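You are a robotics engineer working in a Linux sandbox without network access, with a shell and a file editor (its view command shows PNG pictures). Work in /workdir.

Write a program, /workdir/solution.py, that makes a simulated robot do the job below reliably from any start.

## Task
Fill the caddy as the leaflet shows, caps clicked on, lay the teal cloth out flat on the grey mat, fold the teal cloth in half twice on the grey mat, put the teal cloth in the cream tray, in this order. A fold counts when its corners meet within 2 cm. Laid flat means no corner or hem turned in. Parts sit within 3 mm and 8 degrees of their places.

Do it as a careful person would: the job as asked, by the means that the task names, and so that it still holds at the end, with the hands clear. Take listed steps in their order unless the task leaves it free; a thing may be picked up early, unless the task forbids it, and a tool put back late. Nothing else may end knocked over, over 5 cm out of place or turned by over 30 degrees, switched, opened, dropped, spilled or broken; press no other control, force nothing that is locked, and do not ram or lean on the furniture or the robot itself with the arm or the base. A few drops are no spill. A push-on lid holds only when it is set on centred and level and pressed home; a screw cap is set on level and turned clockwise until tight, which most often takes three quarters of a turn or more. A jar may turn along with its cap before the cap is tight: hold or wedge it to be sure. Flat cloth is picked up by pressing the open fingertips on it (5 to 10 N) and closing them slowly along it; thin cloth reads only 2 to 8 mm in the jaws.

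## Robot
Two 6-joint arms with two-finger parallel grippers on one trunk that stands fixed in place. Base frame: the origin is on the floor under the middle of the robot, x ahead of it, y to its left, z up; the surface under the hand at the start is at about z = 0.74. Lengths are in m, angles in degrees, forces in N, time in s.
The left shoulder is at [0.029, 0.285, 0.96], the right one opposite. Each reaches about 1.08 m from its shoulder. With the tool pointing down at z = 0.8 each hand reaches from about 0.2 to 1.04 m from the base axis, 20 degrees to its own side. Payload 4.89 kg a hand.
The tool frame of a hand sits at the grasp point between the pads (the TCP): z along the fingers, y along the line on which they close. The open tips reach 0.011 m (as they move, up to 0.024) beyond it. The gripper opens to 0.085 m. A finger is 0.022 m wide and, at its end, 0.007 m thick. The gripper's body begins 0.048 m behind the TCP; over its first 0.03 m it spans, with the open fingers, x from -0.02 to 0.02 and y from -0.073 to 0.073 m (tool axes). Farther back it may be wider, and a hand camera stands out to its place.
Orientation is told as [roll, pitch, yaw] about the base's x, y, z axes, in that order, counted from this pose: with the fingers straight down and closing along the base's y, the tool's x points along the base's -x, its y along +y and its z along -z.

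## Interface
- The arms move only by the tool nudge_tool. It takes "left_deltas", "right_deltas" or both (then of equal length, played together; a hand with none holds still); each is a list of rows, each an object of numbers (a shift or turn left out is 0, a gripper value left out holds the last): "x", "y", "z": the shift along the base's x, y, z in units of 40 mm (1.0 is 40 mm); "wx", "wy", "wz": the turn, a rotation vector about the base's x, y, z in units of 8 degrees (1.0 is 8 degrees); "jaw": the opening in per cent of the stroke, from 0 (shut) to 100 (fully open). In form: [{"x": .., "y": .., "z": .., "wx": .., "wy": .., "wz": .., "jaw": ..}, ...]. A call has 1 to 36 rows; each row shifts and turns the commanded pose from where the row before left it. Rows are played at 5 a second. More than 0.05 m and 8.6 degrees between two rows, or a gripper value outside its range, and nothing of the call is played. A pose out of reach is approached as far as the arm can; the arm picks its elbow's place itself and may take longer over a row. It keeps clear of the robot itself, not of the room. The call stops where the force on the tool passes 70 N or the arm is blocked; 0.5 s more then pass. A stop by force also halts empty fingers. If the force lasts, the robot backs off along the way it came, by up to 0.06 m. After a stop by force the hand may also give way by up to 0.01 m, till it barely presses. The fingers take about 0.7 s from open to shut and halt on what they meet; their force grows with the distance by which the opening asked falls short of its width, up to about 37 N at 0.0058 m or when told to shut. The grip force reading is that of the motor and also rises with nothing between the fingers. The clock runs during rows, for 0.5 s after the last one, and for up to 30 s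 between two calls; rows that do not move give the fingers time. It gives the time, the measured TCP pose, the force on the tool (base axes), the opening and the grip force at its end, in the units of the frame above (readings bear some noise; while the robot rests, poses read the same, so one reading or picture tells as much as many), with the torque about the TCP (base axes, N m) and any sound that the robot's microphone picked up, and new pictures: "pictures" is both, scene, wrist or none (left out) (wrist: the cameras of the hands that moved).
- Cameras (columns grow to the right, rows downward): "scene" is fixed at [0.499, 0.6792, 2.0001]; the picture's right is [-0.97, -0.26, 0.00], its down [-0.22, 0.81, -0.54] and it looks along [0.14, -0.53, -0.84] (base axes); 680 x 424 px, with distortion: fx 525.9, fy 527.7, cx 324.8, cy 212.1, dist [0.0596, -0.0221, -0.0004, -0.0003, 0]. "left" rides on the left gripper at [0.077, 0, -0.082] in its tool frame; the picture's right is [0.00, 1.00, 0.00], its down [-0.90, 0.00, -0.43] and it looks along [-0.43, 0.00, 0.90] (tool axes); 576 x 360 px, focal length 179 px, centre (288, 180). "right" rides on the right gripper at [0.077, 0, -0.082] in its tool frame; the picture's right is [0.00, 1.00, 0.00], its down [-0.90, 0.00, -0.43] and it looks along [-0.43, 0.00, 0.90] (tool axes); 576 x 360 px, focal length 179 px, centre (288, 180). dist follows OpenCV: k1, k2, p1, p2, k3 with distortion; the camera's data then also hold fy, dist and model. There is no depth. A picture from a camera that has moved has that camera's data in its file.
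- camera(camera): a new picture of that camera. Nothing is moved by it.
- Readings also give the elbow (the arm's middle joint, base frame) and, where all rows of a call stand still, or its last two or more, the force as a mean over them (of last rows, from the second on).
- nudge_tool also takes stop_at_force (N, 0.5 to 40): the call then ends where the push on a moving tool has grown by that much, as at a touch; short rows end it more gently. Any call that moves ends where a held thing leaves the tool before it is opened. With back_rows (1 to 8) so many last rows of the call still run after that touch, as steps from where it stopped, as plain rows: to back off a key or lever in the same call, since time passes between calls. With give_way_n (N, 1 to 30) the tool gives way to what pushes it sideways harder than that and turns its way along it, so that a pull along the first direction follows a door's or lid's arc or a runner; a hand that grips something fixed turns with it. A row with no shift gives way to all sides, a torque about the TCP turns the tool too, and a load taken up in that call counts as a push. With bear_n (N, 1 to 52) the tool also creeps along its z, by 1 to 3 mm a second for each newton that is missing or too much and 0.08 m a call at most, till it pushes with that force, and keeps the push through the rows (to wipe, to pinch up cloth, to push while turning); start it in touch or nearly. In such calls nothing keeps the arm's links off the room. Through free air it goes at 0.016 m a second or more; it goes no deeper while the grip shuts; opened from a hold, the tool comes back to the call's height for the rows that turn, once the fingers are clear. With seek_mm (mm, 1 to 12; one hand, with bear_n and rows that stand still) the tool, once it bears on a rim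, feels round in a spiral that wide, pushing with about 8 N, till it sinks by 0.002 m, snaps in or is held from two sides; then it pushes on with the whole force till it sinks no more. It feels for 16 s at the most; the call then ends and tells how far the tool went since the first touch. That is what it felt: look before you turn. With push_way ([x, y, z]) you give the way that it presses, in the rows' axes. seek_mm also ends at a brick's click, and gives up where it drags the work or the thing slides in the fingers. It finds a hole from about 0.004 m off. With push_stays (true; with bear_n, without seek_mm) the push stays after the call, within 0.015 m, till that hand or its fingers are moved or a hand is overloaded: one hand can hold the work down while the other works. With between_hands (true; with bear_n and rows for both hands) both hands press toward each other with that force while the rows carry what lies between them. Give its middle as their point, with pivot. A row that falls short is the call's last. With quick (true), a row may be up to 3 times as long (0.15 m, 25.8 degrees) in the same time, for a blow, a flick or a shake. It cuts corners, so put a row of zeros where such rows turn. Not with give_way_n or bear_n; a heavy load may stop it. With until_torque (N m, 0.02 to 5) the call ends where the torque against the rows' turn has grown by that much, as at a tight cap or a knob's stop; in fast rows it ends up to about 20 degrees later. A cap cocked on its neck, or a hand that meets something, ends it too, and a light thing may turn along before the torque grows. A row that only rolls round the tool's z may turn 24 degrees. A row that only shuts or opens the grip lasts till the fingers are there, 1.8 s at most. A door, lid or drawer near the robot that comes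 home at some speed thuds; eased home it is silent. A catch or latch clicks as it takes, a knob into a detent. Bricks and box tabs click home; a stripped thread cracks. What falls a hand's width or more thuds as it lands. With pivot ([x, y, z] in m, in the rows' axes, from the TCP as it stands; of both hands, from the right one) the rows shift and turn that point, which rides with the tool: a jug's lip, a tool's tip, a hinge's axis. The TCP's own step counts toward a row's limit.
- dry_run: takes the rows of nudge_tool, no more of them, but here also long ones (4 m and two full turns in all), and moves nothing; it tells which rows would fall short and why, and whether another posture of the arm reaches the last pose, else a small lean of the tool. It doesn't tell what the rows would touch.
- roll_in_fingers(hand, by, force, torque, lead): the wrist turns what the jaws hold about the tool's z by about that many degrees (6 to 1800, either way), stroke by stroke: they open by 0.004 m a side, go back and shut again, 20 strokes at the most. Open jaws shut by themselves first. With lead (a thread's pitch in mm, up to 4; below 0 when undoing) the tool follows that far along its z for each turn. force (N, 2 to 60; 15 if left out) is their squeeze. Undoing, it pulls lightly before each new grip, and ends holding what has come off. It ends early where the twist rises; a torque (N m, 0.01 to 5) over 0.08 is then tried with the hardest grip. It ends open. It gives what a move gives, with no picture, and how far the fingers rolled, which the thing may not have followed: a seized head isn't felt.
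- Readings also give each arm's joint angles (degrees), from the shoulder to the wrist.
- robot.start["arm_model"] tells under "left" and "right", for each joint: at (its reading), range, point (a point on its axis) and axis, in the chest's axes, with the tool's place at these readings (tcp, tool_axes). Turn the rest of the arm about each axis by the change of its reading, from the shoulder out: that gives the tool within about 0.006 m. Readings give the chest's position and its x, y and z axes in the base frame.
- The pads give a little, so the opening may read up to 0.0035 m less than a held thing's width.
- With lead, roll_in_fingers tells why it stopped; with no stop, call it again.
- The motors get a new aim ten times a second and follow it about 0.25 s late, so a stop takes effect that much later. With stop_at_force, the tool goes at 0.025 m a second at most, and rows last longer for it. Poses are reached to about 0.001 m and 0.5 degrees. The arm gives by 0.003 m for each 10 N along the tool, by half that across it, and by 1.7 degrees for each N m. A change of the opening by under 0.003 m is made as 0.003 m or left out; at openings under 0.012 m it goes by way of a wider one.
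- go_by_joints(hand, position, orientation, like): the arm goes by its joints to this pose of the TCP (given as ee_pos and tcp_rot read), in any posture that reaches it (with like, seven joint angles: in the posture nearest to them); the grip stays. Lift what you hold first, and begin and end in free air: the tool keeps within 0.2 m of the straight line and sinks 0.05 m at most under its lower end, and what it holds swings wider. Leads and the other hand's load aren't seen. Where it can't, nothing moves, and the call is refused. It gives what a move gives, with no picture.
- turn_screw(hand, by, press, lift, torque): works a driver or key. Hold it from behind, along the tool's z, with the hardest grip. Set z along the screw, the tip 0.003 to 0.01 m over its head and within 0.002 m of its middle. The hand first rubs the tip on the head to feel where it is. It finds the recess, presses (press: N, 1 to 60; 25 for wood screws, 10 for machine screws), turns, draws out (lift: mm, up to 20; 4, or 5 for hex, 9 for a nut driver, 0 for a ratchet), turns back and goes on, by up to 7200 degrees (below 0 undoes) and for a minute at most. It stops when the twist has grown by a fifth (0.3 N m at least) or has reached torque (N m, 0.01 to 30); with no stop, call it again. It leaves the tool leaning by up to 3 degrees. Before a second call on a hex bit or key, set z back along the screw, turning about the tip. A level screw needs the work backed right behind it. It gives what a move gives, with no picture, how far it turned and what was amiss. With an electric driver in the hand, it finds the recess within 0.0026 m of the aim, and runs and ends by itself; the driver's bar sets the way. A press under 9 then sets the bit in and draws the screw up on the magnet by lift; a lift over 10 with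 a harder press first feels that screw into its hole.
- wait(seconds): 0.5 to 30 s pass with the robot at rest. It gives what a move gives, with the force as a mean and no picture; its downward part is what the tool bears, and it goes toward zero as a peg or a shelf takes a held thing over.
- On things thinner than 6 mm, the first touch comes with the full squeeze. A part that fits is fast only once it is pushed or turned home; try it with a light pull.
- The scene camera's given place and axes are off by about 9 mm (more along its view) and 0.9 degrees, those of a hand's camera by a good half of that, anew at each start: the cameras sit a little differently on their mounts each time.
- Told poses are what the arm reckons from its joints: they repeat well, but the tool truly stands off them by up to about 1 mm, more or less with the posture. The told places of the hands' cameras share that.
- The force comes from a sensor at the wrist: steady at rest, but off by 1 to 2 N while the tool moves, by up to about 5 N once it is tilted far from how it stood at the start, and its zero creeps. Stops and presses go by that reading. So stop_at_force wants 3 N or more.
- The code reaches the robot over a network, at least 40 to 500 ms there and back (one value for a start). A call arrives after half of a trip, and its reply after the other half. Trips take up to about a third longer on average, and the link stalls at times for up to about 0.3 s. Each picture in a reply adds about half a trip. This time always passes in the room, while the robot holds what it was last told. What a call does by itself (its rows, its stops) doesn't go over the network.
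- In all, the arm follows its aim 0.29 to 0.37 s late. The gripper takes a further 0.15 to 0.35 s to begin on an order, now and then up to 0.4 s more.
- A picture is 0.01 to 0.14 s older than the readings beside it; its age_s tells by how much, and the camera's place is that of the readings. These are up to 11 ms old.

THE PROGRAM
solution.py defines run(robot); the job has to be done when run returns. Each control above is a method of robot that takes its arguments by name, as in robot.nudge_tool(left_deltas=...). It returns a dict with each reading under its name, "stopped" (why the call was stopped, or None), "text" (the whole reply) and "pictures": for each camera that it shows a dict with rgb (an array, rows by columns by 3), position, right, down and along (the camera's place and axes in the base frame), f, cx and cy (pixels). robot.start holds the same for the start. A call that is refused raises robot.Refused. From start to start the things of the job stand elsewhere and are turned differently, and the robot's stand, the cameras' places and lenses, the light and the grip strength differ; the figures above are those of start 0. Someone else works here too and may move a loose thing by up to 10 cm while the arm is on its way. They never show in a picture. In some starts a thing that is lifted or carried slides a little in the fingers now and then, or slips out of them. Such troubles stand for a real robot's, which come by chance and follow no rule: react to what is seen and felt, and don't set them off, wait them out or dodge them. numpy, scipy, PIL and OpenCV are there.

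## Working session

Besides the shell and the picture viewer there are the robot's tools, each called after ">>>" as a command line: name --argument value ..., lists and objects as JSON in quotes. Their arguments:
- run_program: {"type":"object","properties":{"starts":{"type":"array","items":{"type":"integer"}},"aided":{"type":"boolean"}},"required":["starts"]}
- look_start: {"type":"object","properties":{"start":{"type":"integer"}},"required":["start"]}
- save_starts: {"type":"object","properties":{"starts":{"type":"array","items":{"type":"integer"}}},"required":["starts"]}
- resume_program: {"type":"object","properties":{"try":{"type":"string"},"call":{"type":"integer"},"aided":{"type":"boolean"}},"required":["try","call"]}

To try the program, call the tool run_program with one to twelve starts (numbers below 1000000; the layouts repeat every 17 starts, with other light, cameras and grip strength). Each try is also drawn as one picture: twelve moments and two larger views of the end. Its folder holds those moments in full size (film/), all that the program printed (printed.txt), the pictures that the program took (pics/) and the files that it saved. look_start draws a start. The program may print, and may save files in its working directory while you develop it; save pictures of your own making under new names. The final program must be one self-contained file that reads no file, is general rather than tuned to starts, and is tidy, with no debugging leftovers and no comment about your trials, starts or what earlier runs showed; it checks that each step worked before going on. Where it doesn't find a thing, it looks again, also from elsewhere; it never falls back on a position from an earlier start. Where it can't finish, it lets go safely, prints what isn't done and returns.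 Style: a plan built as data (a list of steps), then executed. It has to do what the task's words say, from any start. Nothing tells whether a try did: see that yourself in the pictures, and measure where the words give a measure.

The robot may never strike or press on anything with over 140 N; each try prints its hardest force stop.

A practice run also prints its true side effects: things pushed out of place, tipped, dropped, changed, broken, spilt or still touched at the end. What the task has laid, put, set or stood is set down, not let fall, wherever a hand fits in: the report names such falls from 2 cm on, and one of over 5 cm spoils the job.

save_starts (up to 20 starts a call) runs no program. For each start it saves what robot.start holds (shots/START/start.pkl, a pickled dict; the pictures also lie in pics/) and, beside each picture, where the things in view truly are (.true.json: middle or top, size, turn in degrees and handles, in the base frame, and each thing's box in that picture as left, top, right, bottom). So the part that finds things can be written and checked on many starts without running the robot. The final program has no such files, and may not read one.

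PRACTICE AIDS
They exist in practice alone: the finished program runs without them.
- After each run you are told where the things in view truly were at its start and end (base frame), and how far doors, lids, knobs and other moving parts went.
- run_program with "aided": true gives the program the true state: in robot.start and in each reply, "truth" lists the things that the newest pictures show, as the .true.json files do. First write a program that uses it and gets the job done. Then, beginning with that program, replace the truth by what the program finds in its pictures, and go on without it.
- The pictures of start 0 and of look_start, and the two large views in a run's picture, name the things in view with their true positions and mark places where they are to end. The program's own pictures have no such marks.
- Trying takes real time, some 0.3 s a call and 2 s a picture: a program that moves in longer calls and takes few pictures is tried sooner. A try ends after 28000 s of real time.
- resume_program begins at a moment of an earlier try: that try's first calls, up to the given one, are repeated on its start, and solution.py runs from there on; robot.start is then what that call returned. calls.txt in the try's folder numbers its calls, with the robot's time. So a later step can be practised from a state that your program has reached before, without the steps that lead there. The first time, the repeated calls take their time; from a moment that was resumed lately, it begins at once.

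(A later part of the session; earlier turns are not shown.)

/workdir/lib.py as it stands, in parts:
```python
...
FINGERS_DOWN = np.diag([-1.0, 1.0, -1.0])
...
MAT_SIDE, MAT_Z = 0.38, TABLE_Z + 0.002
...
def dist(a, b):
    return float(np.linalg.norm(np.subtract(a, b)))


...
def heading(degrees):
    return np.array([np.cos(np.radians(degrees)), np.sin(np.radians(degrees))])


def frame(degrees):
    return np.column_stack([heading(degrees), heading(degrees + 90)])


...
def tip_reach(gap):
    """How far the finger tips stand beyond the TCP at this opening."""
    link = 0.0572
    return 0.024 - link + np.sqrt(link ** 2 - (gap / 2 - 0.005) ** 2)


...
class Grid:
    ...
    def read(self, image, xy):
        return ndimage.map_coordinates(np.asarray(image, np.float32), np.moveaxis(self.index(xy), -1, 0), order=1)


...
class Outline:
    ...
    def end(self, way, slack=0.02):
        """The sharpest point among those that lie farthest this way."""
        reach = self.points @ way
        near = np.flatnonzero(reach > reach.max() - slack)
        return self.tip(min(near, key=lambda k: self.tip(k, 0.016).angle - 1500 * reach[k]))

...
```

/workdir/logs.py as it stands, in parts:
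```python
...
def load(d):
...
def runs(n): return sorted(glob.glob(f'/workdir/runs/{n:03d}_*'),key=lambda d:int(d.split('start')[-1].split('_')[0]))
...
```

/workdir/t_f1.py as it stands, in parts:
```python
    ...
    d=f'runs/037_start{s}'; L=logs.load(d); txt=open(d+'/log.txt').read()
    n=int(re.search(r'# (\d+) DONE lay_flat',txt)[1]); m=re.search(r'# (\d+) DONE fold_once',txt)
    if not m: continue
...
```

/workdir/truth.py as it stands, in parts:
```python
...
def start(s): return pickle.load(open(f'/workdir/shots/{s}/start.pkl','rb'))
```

```bash
cd /workdir && for s in 116 117; do echo == $s; sed -n '/DONE fold_once/,$p' runs/069_start$s/log.txt | grep -E "^# |reach|stop" | grep -v TRUE| sed -e "s/np.float64//g" | cut -c1-330 | tail -9; done; tail -4 runs/069_start120/log.txt | cut -c1-400
```

```text
== 116
# 202 strip [0.1493 0.2973 0.1477 0.2931] 72.4 bared [6.     7.0076 8.    ] ends [7.225 2.85 ]
# 202 ERR [(-5, -144, (6.0)), (3, -146, (4.0)), (6, 150, (3.0)), (-4, 140, (3.0))]
# 205 foldedge 3.0 148.9
# 212 gaps {'left': (0.0023, 5.6), 'right': (0.0021, 5.7)}
# 219 ERR [(-26, 62, (31.0)), (45, -79, (1.0)), (20, -26, (1.0)), (-38, 43, (41.0))]
# 219 HANG 0.0023 0.0021 [[16, 5], [87, -136], [62, -83], [4, -14]]
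# 226 quad [0.1461 0.2203 0.1971 0.1298] 0.02 [0.0041 0.001  0.043  0.0027] 21.7 15 [-0.0234 -0.0153]
# 226 ERR [(-7, 63, (1.0)), (25, -76, (4.0)), (-17, -34, (1.0)), (-1, 48, (2.0))]
# 226 END Lost('the second fold is askew')
== 117
# 154 strip [0.1506 0.295  0.1469 0.2943] 72.5 bared [7.     6.2443 5.5   ] ends [1.7  2.15]
# 154 ERR [(-3, -148, (5.0)), (3, -148, (1.0)), (3, 150, (2.0)), (-3, 147, (4.0))]
# 157 foldedge 6.3 146.4
# 164 gaps {'left': (0.0023, 9.7), 'right': (0.0021, 4.2)}
# 171 ERR [(-20, 48, (34.0)), (48, -86, (1.0)), (6, -5, (6.0)), (-33, 42, (40.0))]
# 171 HANG 0.0023 0.0021 [[26, 10], [94, -125], [52, -43], [13, 4]]
# 178 quad [0.1466 0.2094 0.2    0.122 ] 0.0165 [ 0.0051 -0.0008  0.0441  0.0024] 20.6 13 [-0.0247 -0.0096]
# 178 ERR [(-3, 50, (1.0)), (27, -85, (2.0)), (-15, -2, (1.0)), (-8, 38, (1.0))]
# 178 END Lost('the second fold is askew')
218 389.0 nudge fly<put_in_tray  R [0.7648, -0.415, 0.9504] [-0.1, -0.2, -0.2] F[-0.3, 1.0, 1.0] g0.0853 0.1 
219 392.6 nudge fly<scoop  L [0.8993, -0.0237, 0.812] [-3.9, -20.8, -87.0] F[-0.6, -0.2, 2.6] g0.0284 0.0 left hand out of reach, approached as far as the arm can: row 14 (row 14: joint 3 at its end (1 is at the shoulder); short by 0.008 m and 2.0 degrees)
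220 394.0 nudge shift<scoop  L [0.8983, -0.024, 0.7877] [-4.4, -20.3, -86.4] F[0.0, 0.3, 2.3] g0.0284 0.1 left hand out of reach, approached as far as the arm can: row 3 (row 3: joint 3 at its end (1 is at the shoulder); short by 0.012 m and 1.0 degrees)
# 220 END Lost("the hand doesn't get to the cloth")
```

```bash
cd /workdir && for d in runs/055_* runs/069_*; do grep -q foldedge $d/log.txt && echo $(basename $d) $(grep -E "^# [0-9]+ strip" $d/log.txt | tail -1 | sed 's/.*bared//') $(grep -A30 foldedge $d/log.txt | grep -E "foldedge|gaps|HANG" | head -3| cut -d' ' -f3- | sed -e "s/[{}'():,]//g" | cut -c1-60); done; cat sheet.py | head -20; python3 sheet.py 069 'bare+ f2' 8 200 116 117 109 112 2>&1 | tail -3
```

```text
055_start100 [9.6111 8.5 9.5385] ends [2.1875 2.5 ] foldedge 4.9 147.5 gaps left 0.002 9.2 right 0.0035 24.8 HANG 0.0035 0.002 [[-33 -8] [-10 -6] [-2 -21] [-4 -4]]
055_start101 [7.5556 8.5 8.2692] ends [3.3125 2. ] foldedge 4.9 147.9 gaps left 0.0036 31.4 right 0.0021 5.6 HANG 0.0036 0.0021 [[-20 4] [9 -9] [8 -3] [-3 14]]
055_start102 [7.5556 7.2692 3.5 ] ends [1. 2.5] foldedge 7.3 145.7 gaps left 0.0028 17.2 right 0.0021 44.7 HANG 0.0028 0.0021 [[-11 5] [-16 -1] [22 -2] [21 3]]
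055_start104 [7.7778 8.5 8.9808] ends [3.5 2.25] foldedge 5.1 147.5 gaps left 0.002 24.6 right 0.0039 24.7 HANG 0.0039 0.002 [[21 6] [-20 -7] [-21 -15] [-1 -13]]
055_start96 [6.1296 7.463 5.5769] ends [0.875 3.5 ] foldedge 4.5 147.9 gaps left 0.0036 11.2 right 0.0019 4.2 HANG 0.0031 0.0019 [[0 2] [4 10] [-5 7] [3 -4]]
055_start97 [8.4074 8. 9.3077] ends [1. 2.] foldedge 6.1 147.6 gaps left 0.0016 30.8 right 0.0035 31.1 HANG 0.0035 0.0016 [[-31 5] [-25 -5] [7 -2] [7 4]]
055_start98 [8.537 8.5 9.4423] ends [5.6875 2.875 ] foldedge 5.3 147.9 gaps left 0.0055 4.9 right 0.002 32.6 HANG 0.0053 0.002 [[10 0] [-17 -2] [-17 0] [25 -11]]
069_start109 [7. 7.7557 8.5 ] ends [1.95 2.325] foldedge 6.9 146.5 gaps left 0.0037 6.9 right 0.002 27.5 HANG 0.0031 0.002 [[25 0] [1 11] [-13 14] [-11 4]]
069_start112 [9. 8.5 8. ] ends [1.4007 2. ] foldedge 4.9 147.9 gaps left 0.0031 33.9 right 0.0017 33.3 HANG 0.0031 0.0017 [[1 0] [1 5] [-14 -2] [-14 -4]]
069_start114 [7.5 6.7443 6. ] ends [3.35 3.5 ] foldedge 6.0 146.0 gaps left 0.005 4.0 right 0.002 25.7 HANG 0.005 0.002 [[13 10] [-35 -6] [-23 19] [15 6]]
069_start116 [6. 7.0076 8. ] ends [7.225 2.85 ] foldedge 3.0 148.9 gaps left 0.0023 5.6 right 0.0021 5.7 HANG 0.0023 0.0021 [[16 5] [87 -136] [62 -83] [4 -14]]
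069_start117 [7. 6.2443 5.5 ] ends [1.7 2.15] foldedge 6.3 146.4 gaps left 0.0023 9.7 right 0.0021 4.2 HANG 0.0023 0.0021 [[26 10] [94 -125] [52 -43] [13 4]]
069_start118 [7. 6.75 6.5 ] ends [0.225 3.1 ] foldedge 4.3 148.3 gaps left 0.0048 6.3 right 0.002 4.3 HANG 0.0044 0.002 [[-6 3] [12 -1] [13 0] [2 5]]
069_start120 [8. 8.5038 9. ] ends [3.8 6.0128] foldedge 8.9 143.6 gaps left 0.0032 33.9 right 0.0019 7.3 HANG 0.0032 0.0019 [[20 1] [-22 -7] [-12 7] [5 5]]
import sys,glob,logs
import cv2,numpy as np
# sheet.py RUN pattern cols size [starts] : one row (or more) per start
n=int(sys.argv[1]); pat=sys.argv[2]; cols=int(sys.argv[3]); sz=int(sys.argv[4]); only=sys.argv[5:]
ims=[]; flow=pat.endswith('+'); pat=pat.rstrip('+')
for d in logs.runs(n):
    s=d.split('start')[-1]
    if only and s not in only: continue
    fs=sorted(f for p in pat.split(',') for f in glob.glob(d+'/[0-9][0-9][0-9][0-9]_'+p+'.png'))
    for f in fs:
        im=cv2.imread(f); k=sz/max(im.shape[:2]); im=cv2.resize(im,None,fx=k,fy=k,interpolation=cv2.INTER_AREA); t=np.zeros((sz,sz,3),np.uint8); t[:im.shape[0],:im.shape[1]]=im[:sz,:sz]
        cv2.putText(t,s+' '+f.split('/')[-1][:-4].lstrip('0'),(2,11),0,.4,(0,255,255)); ims.append(t)
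    while len(ims)%cols and not flow: ims.append(np.zeros((sz,sz,3),np.uint8))
while len(ims)%cols: ims.append(np.zeros((sz,sz,3),np.uint8))
cv2.imwrite('v/a.png',np.vstack([np.hstack(ims[i:i+cols]) for i in range(0,len(ims),cols)]))
    return _nx.concatenate(arrs, 0, dtype=dtype, casting=casting)
           ~~~~~~~~~~~~~~~^^^^^^^^^^^^^^^^^^^^^^^^^^^^^^^^^^^^^^^
ValueError: need at least one array to concatenate
```

```bash
cd /workdir && cat logs.py | head -40; python3 sheet.py 069 'f2' 4 330 116 117 118 114
```

```text
import pickle,cv2,glob,numpy as np
def load(d):
    out=[]
    with open(d+'/log.pkl','rb') as f:
        while True:
            try: e=pickle.load(f)
            except Exception: break
            for p in (e[2].get('pictures') or {}).values():
                if 'png' in p: p['rgb']=cv2.imdecode(p.pop('png'),1)
            out.append(e)
    return out
def T(r): return {t['name']+('_top' if 'top' in t else ''):t for t in r.get('truth',[])}
def runs(n): return sorted(glob.glob(f'/workdir/runs/{n:03d}_*'),key=lambda d:int(d.split('start')[-1].split('_')[0]))
def bgr(v): return np.clip(v.rgb,0,255).astype(np.uint8)[:,:,::-1].copy()
```

View /workdir/v/a.png

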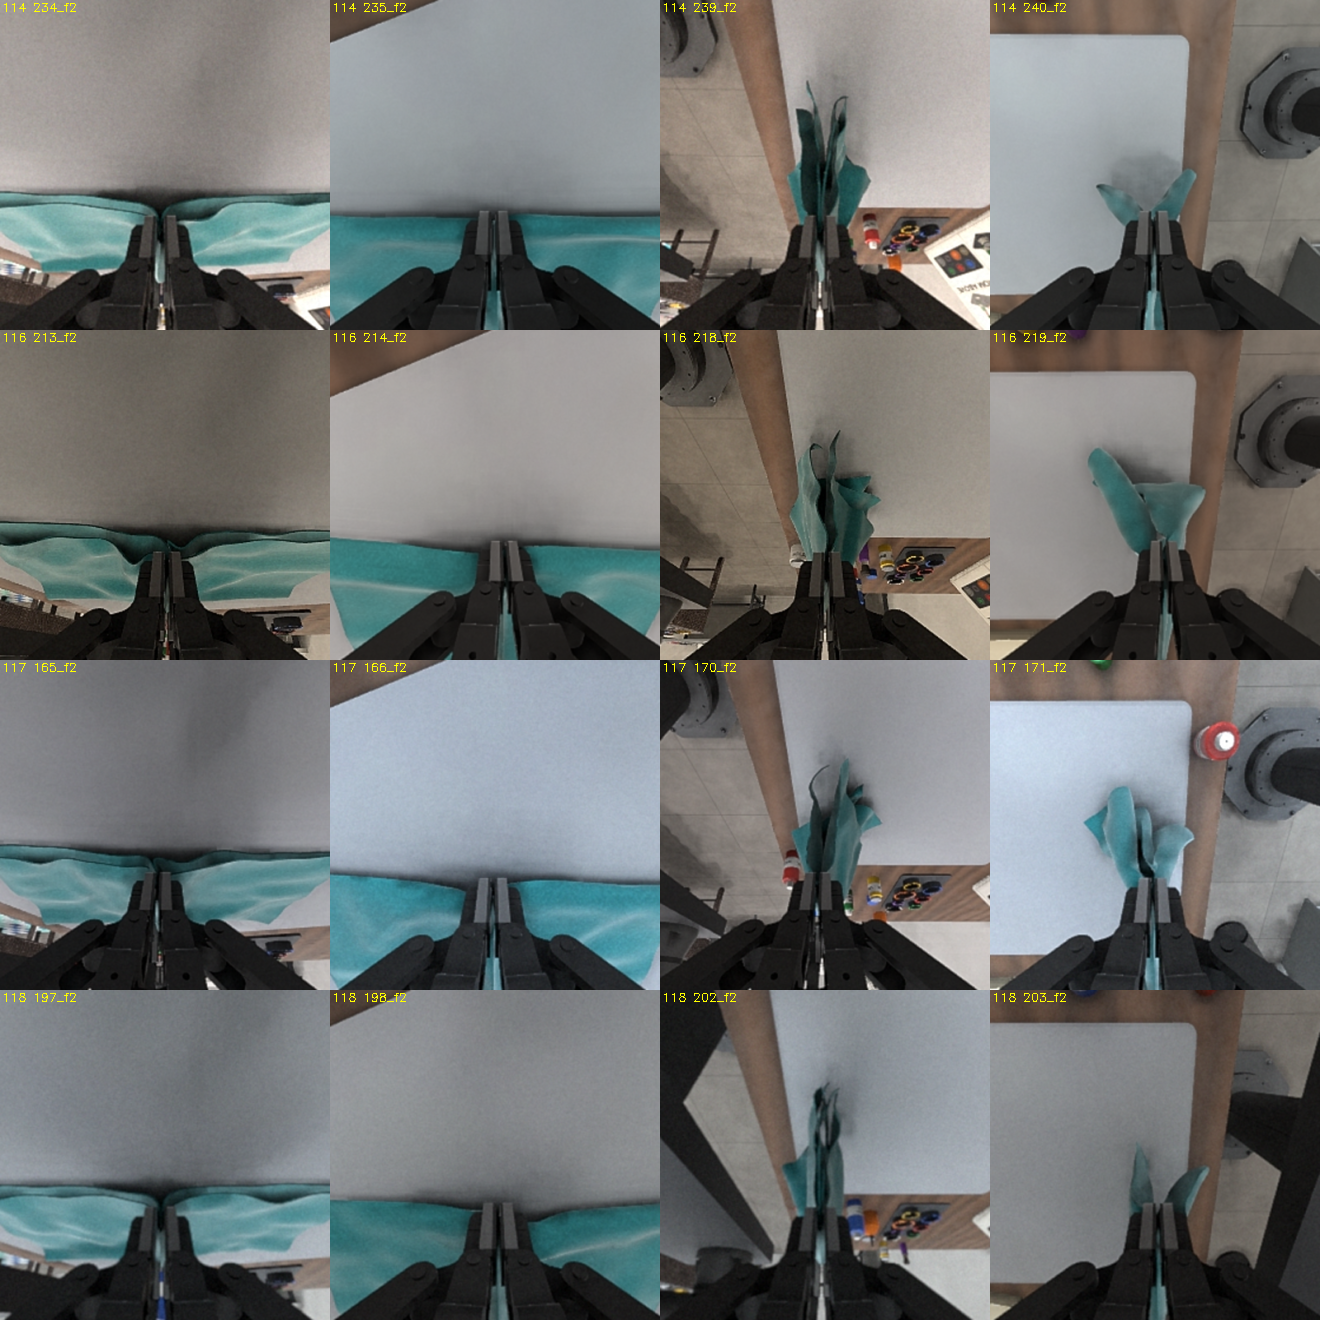

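```bash
cd /workdir && cat > t_tip.py <<'E'
import logs,re,sys,pickle
from lib import *
for d in sum((logs.runs(int(a)) for a in sys.argv[1:]),[]):
    T=open(d+'/log.txt').read()
    m=re.search(r'# (\d+) foldedge',T)
    if not m: continue
    n=int(m[1]); g=re.search(r"# (\d+) gaps (.*)",T[m.end():]); k=int(g[1]); s=re.findall(r'# (\d+) strip \[.*?\] (\S+) bared \[(.*?)\]',T)[-1]
    L=[]
    with open(d+'/log.pkl','rb') as f:
        while len(L)<=k: L.append(pickle.load(f))
    c=next(np.array(logs.T(L[i][2])['teal cloth']['own_corners']) for i in range(n,0,-1) if 'teal cloth' in logs.T(L[i][2]))
    yaw=float(s[1]); h='left' if yaw>0 else 'right'; out=heading(yaw)
    i=next(i for i in range(n,k) if L[i][1].get('bear_n'))
    res=[]
    for j in (i-1,i,i+1):
        r=L[j][2]; ax=Rotation.from_euler("xyz",r[h+'_tcp_rot'],degrees=True).as_matrix()@FINGERS_DOWN
        tip=np.array(r[h+'_ee_pos'])+tip_reach(r[h+'_finger_gap'])*ax[:,2]
        loc=(c[:,:2]-tip[:2])@frame(yaw); A=np.sort(loc[loc[:,1]>0,0]); B=np.sort(loc[loc[:,1]<0,0])
        res.append('in %.1f up %.1f z %.1f lean %.0f F%s'%(500*(A[1]+B[1]),500*(A[0]+B[0]),1000*(tip[2]-MAT_Z),np.degrees(np.arccos(-ax[2,2])),np.round(np.array(r[h+'_contact_force'])[:2]@out,1)))
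    print(d[-8:],s[2][:22],'|',res[1],'|',res[2],'| gap',re.findall(r"'%s': \(([\d.]+)"%h,g[2])[0])
E
python3 t_tip.py 55 69
```

```text
_start96 6.1296 7.463  5.5769 | in 8.8 up 2.8 z 7.4 lean 30 F-1.0 | in 9.6 up 3.6 z 5.9 lean 30 F1.6 | gap 0.0036
_start97 8.4074 8.     9.3077 | in 5.6 up -4.2 z 6.0 lean 30 F0.7 | in 6.6 up -3.2 z 5.8 lean 30 F0.4 | gap 0.0035
_start98 8.537  8.5    9.4423 | in 2.8 up -7.7 z 6.4 lean 30 F-1.0 | in 3.5 up -7.0 z 5.1 lean 30 F3.6 | gap 0.0055
start100 9.6111 8.5    9.5385 | in 8.8 up 0.6 z 6.9 lean 30 F-1.2 | in 9.2 up 1.0 z 5.2 lean 30 F1.3 | gap 0.0035
start101 7.5556 8.5    8.2692 | in 5.3 up -4.1 z 6.6 lean 30 F0.1 | in 5.0 up -4.3 z 5.3 lean 30 F2.8 | gap 0.0036
start102 7.5556 7.2692 3.5    | in 7.1 up 2.2 z 7.3 lean 30 F-0.1 | in 7.6 up 2.7 z 5.9 lean 30 F2.0 | gap 0.0028
start104 7.7778 8.5    8.9808 | in 6.2 up -5.7 z 7.0 lean 30 F-0.2 | in 8.3 up -3.6 z 7.0 lean 30 F-0.4 | gap 0.0039
start109 7.     7.7557 8.5    | in 5.3 up -2.8 z 7.2 lean 30 F-0.2 | in 5.9 up -2.1 z 5.7 lean 30 F1.2 | gap 0.0037
start112 9.  8.5 8.  | in 9.0 up 0.6 z 6.8 lean 30 F-0.0 | in 9.9 up 1.5 z 6.9 lean 30 F0.5 | gap 0.0031
start114 7.5    6.7443 6.     | in 5.6 up -2.0 z 6.6 lean 30 F-3.4 | in 7.0 up -0.7 z 5.4 lean 30 F-3.9 | gap 0.005
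start116 6.     7.0076 8.     | in 8.3 up -1.4 z 7.1 lean 30 F1.6 | in 10.9 up 1.2 z 7.1 lean 30 F0.2 | gap 0.0023
start117 7.     6.2443 5.5    | in 8.6 up 2.8 z 7.7 lean 30 F-0.8 | in 10.3 up 4.5 z 7.7 lean 30 F-0.6 | gap 0.0023
start118 7.   6.75 6.5  | in 7.5 up 1.2 z 6.6 lean 30 F-0.7 | in 8.6 up 2.3 z 6.6 lean 30 F0.3 | gap 0.0048
start120 8.     8.5038 9.     | in 6.2 up -4.9 z 7.2 lean 30 F-0.8 | in 6.6 up -4.6 z 5.7 lean 30 F0.5 | gap 0.0032
```

```bash
cd /workdir && grep -l quick dev/*.py dev_0*/*.py | head; grep -h -n quick dev/*.py | cut -c1-200; python3 sheet.py 069 'heap,trail,triangle,edge,laid+' 8 190 121 111 122
```

```text
dev_037/i_spread.py
dev_041/i_spread.py
dev_042/i_spread.py
```

View /workdir/v/a.png

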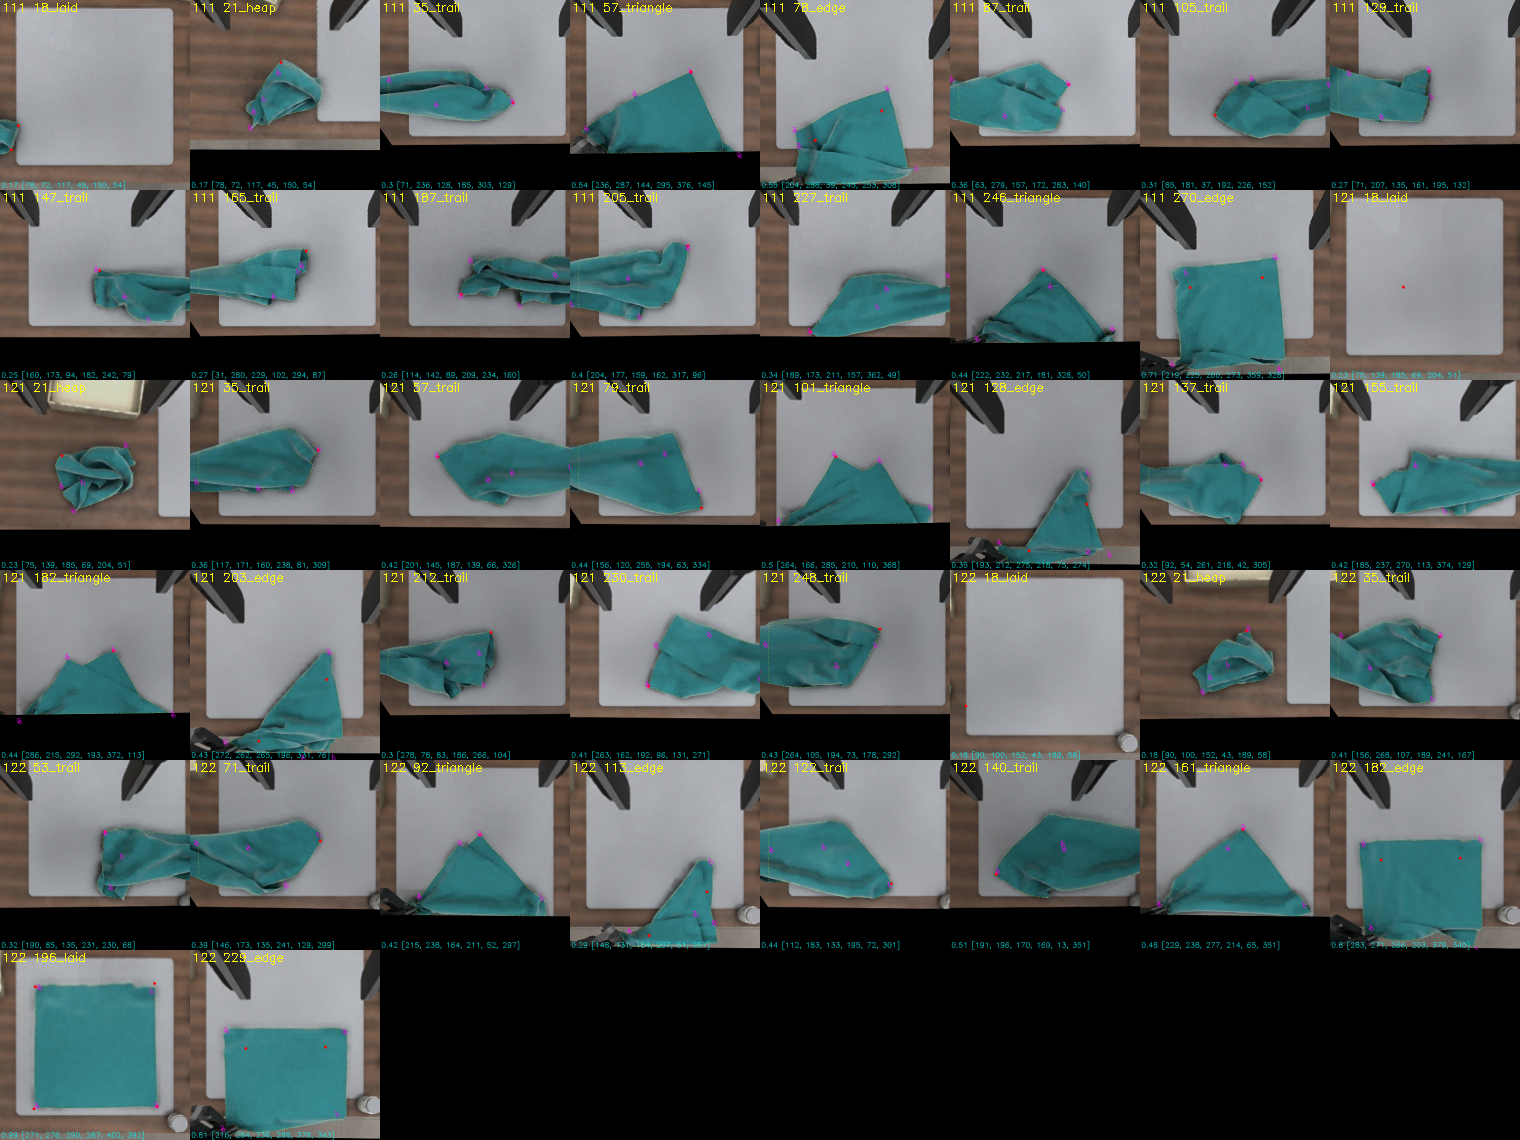

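```bash
cd /workdir && cat > t_cu.py <<'E'
import logs,re,sys,itertools,pickle
from lib import *
for d in sum((logs.runs(int(a)) for a in sys.argv[1:]),[]):
    T=open(d+'/log.txt').read()
    f=re.search(r'# (\d+) TRUE fold2',T); m=re.search(r'# (\d+) DONE lay_flat',T)
    if not f: continue
    L=[]
    with open(d+'/log.pkl','rb') as fi:
        while len(L)<=int(f[1]): L.append(pickle.load(fi))
    tr=lambda n:next(np.array(logs.T(L[i][2])['teal cloth']['own_corners']) for i in range(n,0,-1) if 'teal cloth' in logs.T(L[i][2]))
    a=tr(int(m[1])); b=tr(int(f[1])); s=re.findall(r'# (\d+) strip \[.*?\] (\S+) bared',T)[-1]; sg=np.sign(float(s[1])); st=tr(int(s[0]))
    loc=(a[:,:2]-a[:,:2].mean(0))*[1,sg]
    order=[np.argmax(loc@v) for v in ((1,-1),(-1,-1),(-1,1),(1,1))]  # bottom..top
    sp=max(dist(p,q) for p in b for q in b); xy=max(dist(p[:2],q[:2]) for p in b for q in b)
    if sp>.05: continue
    rel=(b[order,:2]-b[:,:2].mean(0))*[1,sg]*1000
    print(d[-7:].replace('tart',''),'flat z',np.round(1000*(a[order,2]-MAT_Z)).astype(int),'strip z',np.round(1000*(st[order,2]-MAT_Z)).astype(int),'packet z',np.round(1000*(b[order,2]-MAT_Z)).astype(int),'x',rel[:,0].round().astype(int),'y',rel[:,1].round().astype(int),'xy %.0f 3d %.0f'%(xy*1e3,sp*1e3))
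E
python3 t_cu.py 49 55 69
```

```text
s71 flat z [1 1 8 7] strip z [ 3  2  1 10] packet z [ 1  1  1 13] x [ 6 -2 -2 -2] y [ -8 -10  12   7] xy 22 3d 22
s73 flat z [1 1 1 1] strip z [3 1 1 3] packet z [1 1 1 3] x [10 -1 -5 -3] y [-9  5  3  0] xy 19 3d 19
s75 flat z [2 2 1 1] strip z [8 4 7 5] packet z [1 1 7 8] x [ 9 -2 -4 -2] y [-14  -4  11   7] xy 28 3d 29
s76 flat z [7 1 1 3] strip z [10  4  2  5] packet z [1 1 4 9] x [ 9  0 -4 -4] y [-2  2  1 -1] xy 13 3d 15
s77 flat z [1 1 1 3] strip z [3 1 2 4] packet z [1 2 4 7] x [ 7 -1 -5 -2] y [-1 -3 11 -6] xy 17 3d 18
s79 flat z [1 2 7 1] strip z [3 1 1 3] packet z [1 1 2 5] x [ 6 -4 -2  1] y [-3  1  7 -4] xy 13 3d 13
s80 flat z [1 1 2 1] strip z [5 2 6 8] packet z [ 1  3 11 13] x [ 6  1 -3 -3] y [-3  4  1 -2] xy 10 3d 15
s81 flat z [1 5 1 1] strip z [ 3  1 16 24] packet z [ 4  5 21 19] x [ 9 -4  0 -6] y [ 14  13 -11 -17] xy 34 3d 38
s82 flat z [ 6 13  1  1] strip z [11  1  4  4] packet z [1 5 6 8] x [10 -3 -4 -3] y [-8  7  6 -4] xy 19 3d 20
s96 flat z [ 1  1 10  1] strip z [3 1 1 4] packet z [1 2 1 7] x [ 8 -5 -6  1] y [-5 -8  8  5] xy 18 3d 18
s97 flat z [1 1 1 7] strip z [ 3  2  9 12] packet z [ 1  3 15 17] x [ 7 -1 -4 -2] y [-1  1  2 -4] xy 11 3d 19
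s98 flat z [16  3  1  1] strip z [21  2 12 14] packet z [ 1  3 14 12] x [ 5 -1  0 -3] y [-4 -2  4  1] xy 9 3d 16
100 flat z [1 1 9 1] strip z [5 5 1 5] packet z [1 1 3 8] x [10 -2 -5 -3] y [-3  7 -2 -3] xy 16 3d 16
101 flat z [ 4  1  7 12] strip z [ 9  9  1 16] packet z [ 1  2  1 19] x [ 5  0 -5  1] y [-4 -4 12 -3] xy 19 3d 24
102 flat z [2 1 7 1] strip z [7 3 1 3] packet z [1 2 1 5] x [ 7 -4 -1 -1] y [-3 -5  6  1] xy 12 3d 12
104 flat z [12  1  1  1] strip z [16 11  3  4] packet z [ 1  1 10  9] x [ 8 -3 -4  1] y [-2 -1  6 -3] xy 14 3d 17
109 flat z [12  5  1  1] strip z [15  2  4  5] packet z [1 2 5 6] x [ 9 -2 -6 -2] y [ 0 -4  6 -1] xy 16 3d 17
112 flat z [1 1 1 1] strip z [3 1 4 4] packet z [1 1 7 8] x [ 7 -1 -4 -2] y [ 3  3 -2 -3] xy 12 3d 13
114 flat z [ 1  1  1 11] strip z [11 11  1 12] packet z [ 1  1  1 16] x [ 8 -3 -4 -2] y [ 0 -2  9 -7] xy 16 3d 22
118 flat z [2 1 6 3] strip z [6 7 1 4] packet z [1 1 1 6] x [10 -3 -4 -4] y [ 1 -2  2 -2] xy 13 3d 14
120 flat z [ 9  1  2 11] strip z [11  2  1 13] packet z [ 1  2  4 17] x [ 6  0 -8  3] y [ 0  0  8 -7] xy 19 3d 23
```

```bash
cd /workdir && python3 sheet.py 069 'cu,ct' 4 300 109 112 114 118 120
```

```text
(no output)
```

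View /workdir/v/a.png

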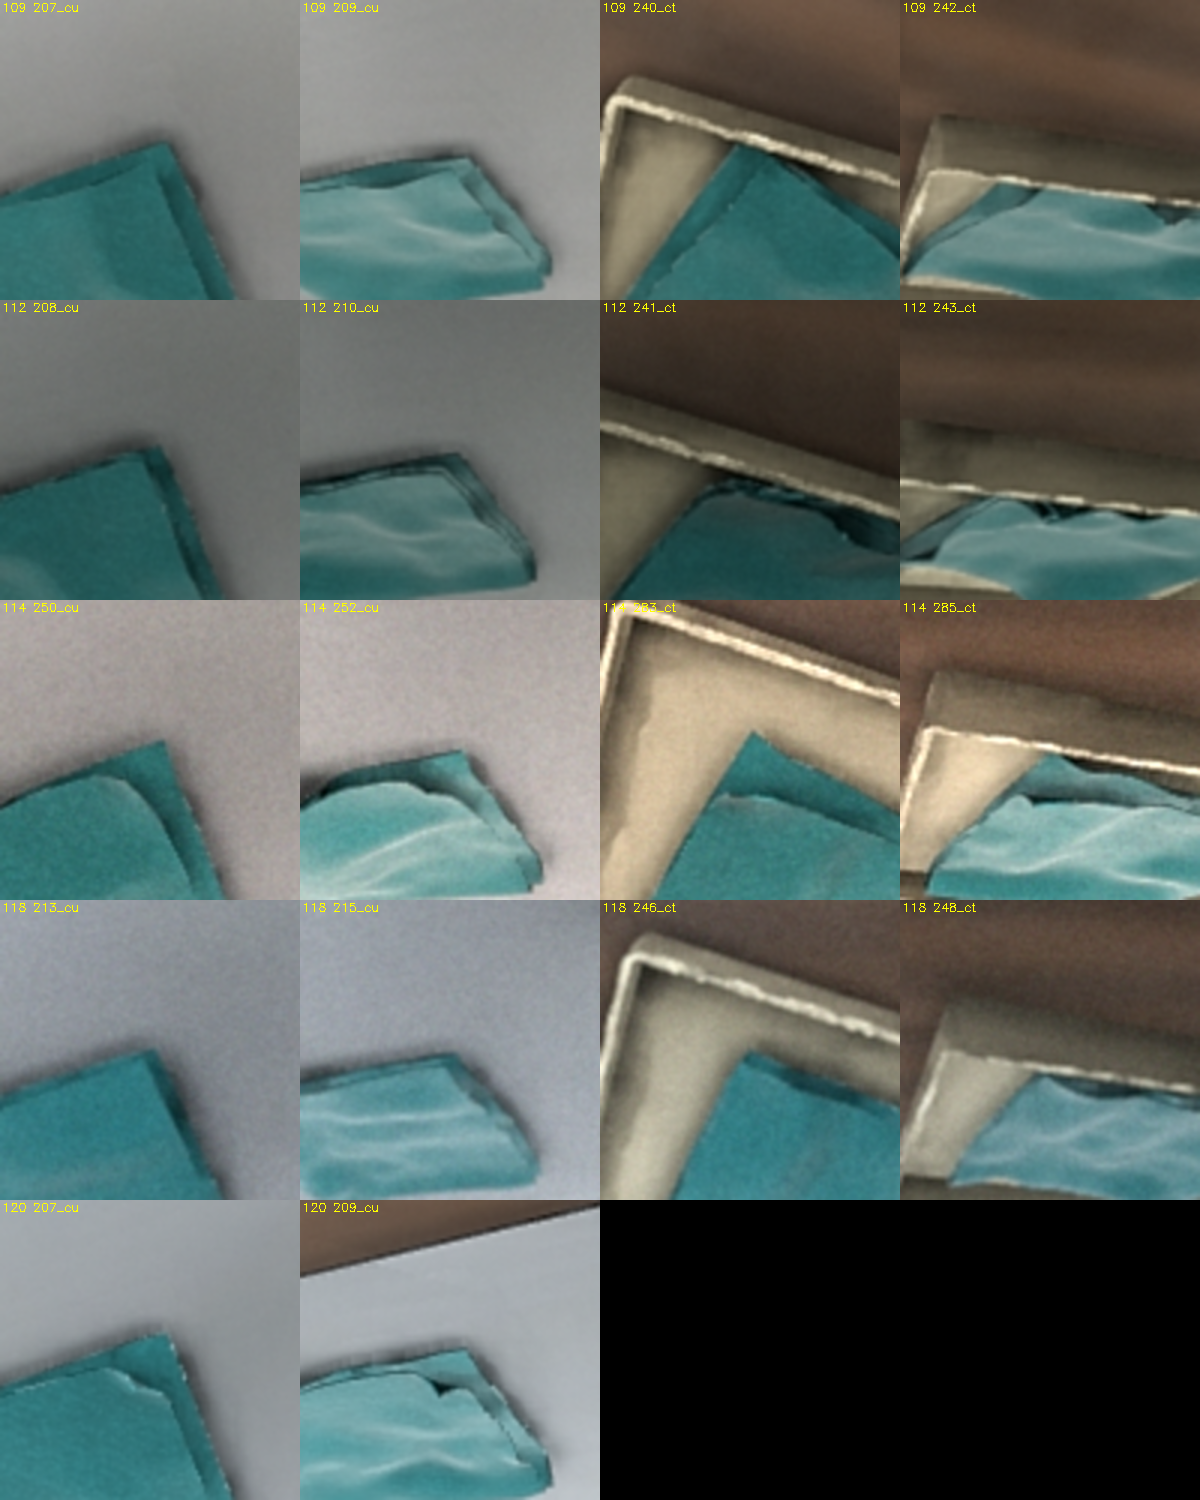

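```bash
cd /workdir && cat > t_tri.py <<'E'
import logs,re,sys
rows=[]
for d in sum((logs.runs(int(a)) for a in sys.argv[1:]),[]):
    T=open(d+'/log.txt').read()
    for m in re.finditer(r'# (\d+) TRUE triangle (\S+) (\S+) \[(.*?)\]',T):
        rest=T[m.end():]; e=re.search(r'# \d+ edge (\S+) (\S+)',rest); g=re.findall(r"gaps \{'right': \(([\d.]+)",rest[:e.start() if e else 0]); l=re.search(r'TRUE laid \S+ (\S+)',rest)
        w=re.findall(r'stretch (\S+)',T[:m.start()])[-1]
        if e: rows.append((d[-15:].replace('_start',':').split('/')[-1],m[1],float(w),float(m[3]),g,float(e[1]),float(e[2]),l and l[1]))
ok=[r for r in rows if r[5]>=.1 and r[6]>=.17]
print(len(rows),len(ok),'good lay',sum(r[7] is not None and float(r[7])>.93 for r in ok))
for r in rows:
    if r not in ok: print(r)
import numpy as np
print('ok widths',np.sort([r[2] for r in ok])); print('ok gaps',sorted(r[4][-1] for r in ok))
open('/tmp/tri.txt','w').write(repr([(r[0],r[1],r in ok) for r in rows]))
E
python3 t_tri.py 49 50 55 69
```

```text
59 48 good lay 36
('049:72', '191', 0.316, 0.5, ['0.0007', '0.0031'], -0.007, 0.352, None)
('049:72', '266', 0.323, 0.44, ['0.0024'], 0.107, 0.125, None)
('049:77', '60', 0.323, 0.57, ['0.0024'], 0.082, 0.293, '0.69')
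('050:83', '79', 0.322, 0.5, ['0.0024'], -0.017, 0.365, '0.99')
('055:102', '57', 0.311, 0.44, ['0.0032'], 0.109, 0.002, '0.99')
('055:102', '149', 0.317, 0.48, ['0.0', '0.0037'], -0.022, 0.305, '0.99')
('069:108', '112', 0.31, 0.52, ['0.0026'], 0.09, 0.27, '0.99')
('069:111', '57', 0.31, 0.54, ['0.0028'], 0.06, 0.245, None)
('069:121', '101', 0.326, 0.5, ['0.0', '0.0032'], -0.013, 0.279, None)
('069:121', '182', 0.32, 0.44, ['0.0021'], -0.015, 0.323, None)
('069:122', '92', 0.294, 0.42, ['0.0028'], -0.025, 0.275, '0.99')
ok widths [0.292 0.294 0.296 0.296 0.296 0.297 0.3   0.3   0.302 0.302 0.304 0.304
 0.307 0.308 0.309 0.309 0.31  0.311 0.311 0.312 0.313 0.314 0.314 0.315
 0.317 0.317 0.318 0.318 0.319 0.321 0.321 0.322 0.323 0.323 0.324 0.325
 0.325 0.326 0.328 0.328 0.329 0.332 0.333 0.333 0.335 0.335 0.336 0.34 ]
ok gaps ['0.0015', '0.0016', '0.002', '0.0021', '0.0023', '0.0023', '0.0023', '0.0023', '0.0023', '0.0023', '0.0023', '0.0023', '0.0023', '0.0024', '0.0024', '0.0024', '0.0024', '0.0024', '0.0024', '0.0024', '0.0024', '0.0024', '0.0025', '0.0025', '0.0026', '0.0026', '0.0027', '0.0027', '0.0027', '0.0027', '0.0027', '0.0028', '0.0028', '0.0028', '0.0028', '0.0028', '0.0028', '0.0028', '0.0029', '0.0029', '0.0029', '0.0029', '0.0029', '0.0029', '0.0029', '0.003', '0.0031', '0.0031']
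```

```bash
cd /workdir; ls; wc -l dev/*.py; cat mk.sh
```

```text
__pycache__
calls.py
cor.py
dev
dev_025
dev_028
dev_036
dev_037
dev_041
dev_042
dev_044
dev_048
dev_049
dev_050
dev_055
f.sh
lg.sh
lib.py
logs.py
mk.sh
mont.py
multi.py
n.sh
pics
queue.txt
r.sh
runs
sheet.py
shots
solution.py
sp.sh
start0
t_abs.py
t_br.py
t_c37.py
t_cal.py
t_corner.py
t_cu.py
t_curl.py
t_curl2.py
t_curl3.py
t_cz.py
t_dp.py
t_ez.py
t_f1.py
t_geo.py
t_jaw.py
t_lk.py
t_moves.py
t_parts.py
t_pin.py
t_prof.py
t_r2.py
t_sc.py
t_seam0.py
t_seam1.py
t_seam2.py
t_seam3.py
t_seam4.py
t_sit.py
t_sit2.py
t_slide.py
t_spread.py
t_sum.py
t_tip.py
t_tow.py
t_tray.py
t_tri.py
t_zoom.py
truth.py
undef.py
v
   115 dev/a_geom.py
   242 dev/b_view.py
   120 dev/c_rig.py
   223 dev/d_parts.py
    66 dev/devlog.py
    18 dev/e1.py
    23 dev/e2.py
    83 dev/e_room.py
   382 dev/f_caddy.py
   127 dev/g_cloth.py
   157 dev/h_handle.py
   309 dev/i_spread.py
   182 dev/j_fold.py
    81 dev/k_tray.py
    56 dev/lib0.py
    20 dev/x_all.py
    56 dev/x_c1.py
    24 dev/x_c2.py
    28 dev/x_c3.py
    36 dev/x_c4.py
    22 dev/x_c5.py
    15 dev/x_c6.py
    10 dev/x_c7.py
     9 dev/x_caddy.py
    18 dev/x_cal.py
    28 dev/x_d1.py
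    27 dev/x_f1.py
    16 dev/x_f2.py
    13 dev/x_f3.py
     5 dev/x_f4.py
     5 dev/x_f5.py
     4 dev/x_f6.py
    58 dev/x_g1.py
    19 dev/x_g2.py
    63 dev/x_h1.py
    38 dev/x_h2.py
    31 dev/x_i1.py
    29 dev/x_i2.py
    52 dev/x_j1.py
    11 dev/x_p1.py
    20 dev/x_s1.py
     9 dev/x_s2.py
    92 dev/x_util.py
  2942 total
#!/bin/bash
# usage: mk.sh main-file...   (development build with logging)
cd /workdir; cat dev/[a-m]_*.py > lib.py; cat lib.py "$@" dev/devlog.py > solution.py; python3 -m py_compile solution.py
printf 'def note(*a): print(*a)\ndef keep(n,i): cv2.imwrite("/workdir/v/k_"+n+".png",i)\n' >> lib.py
```

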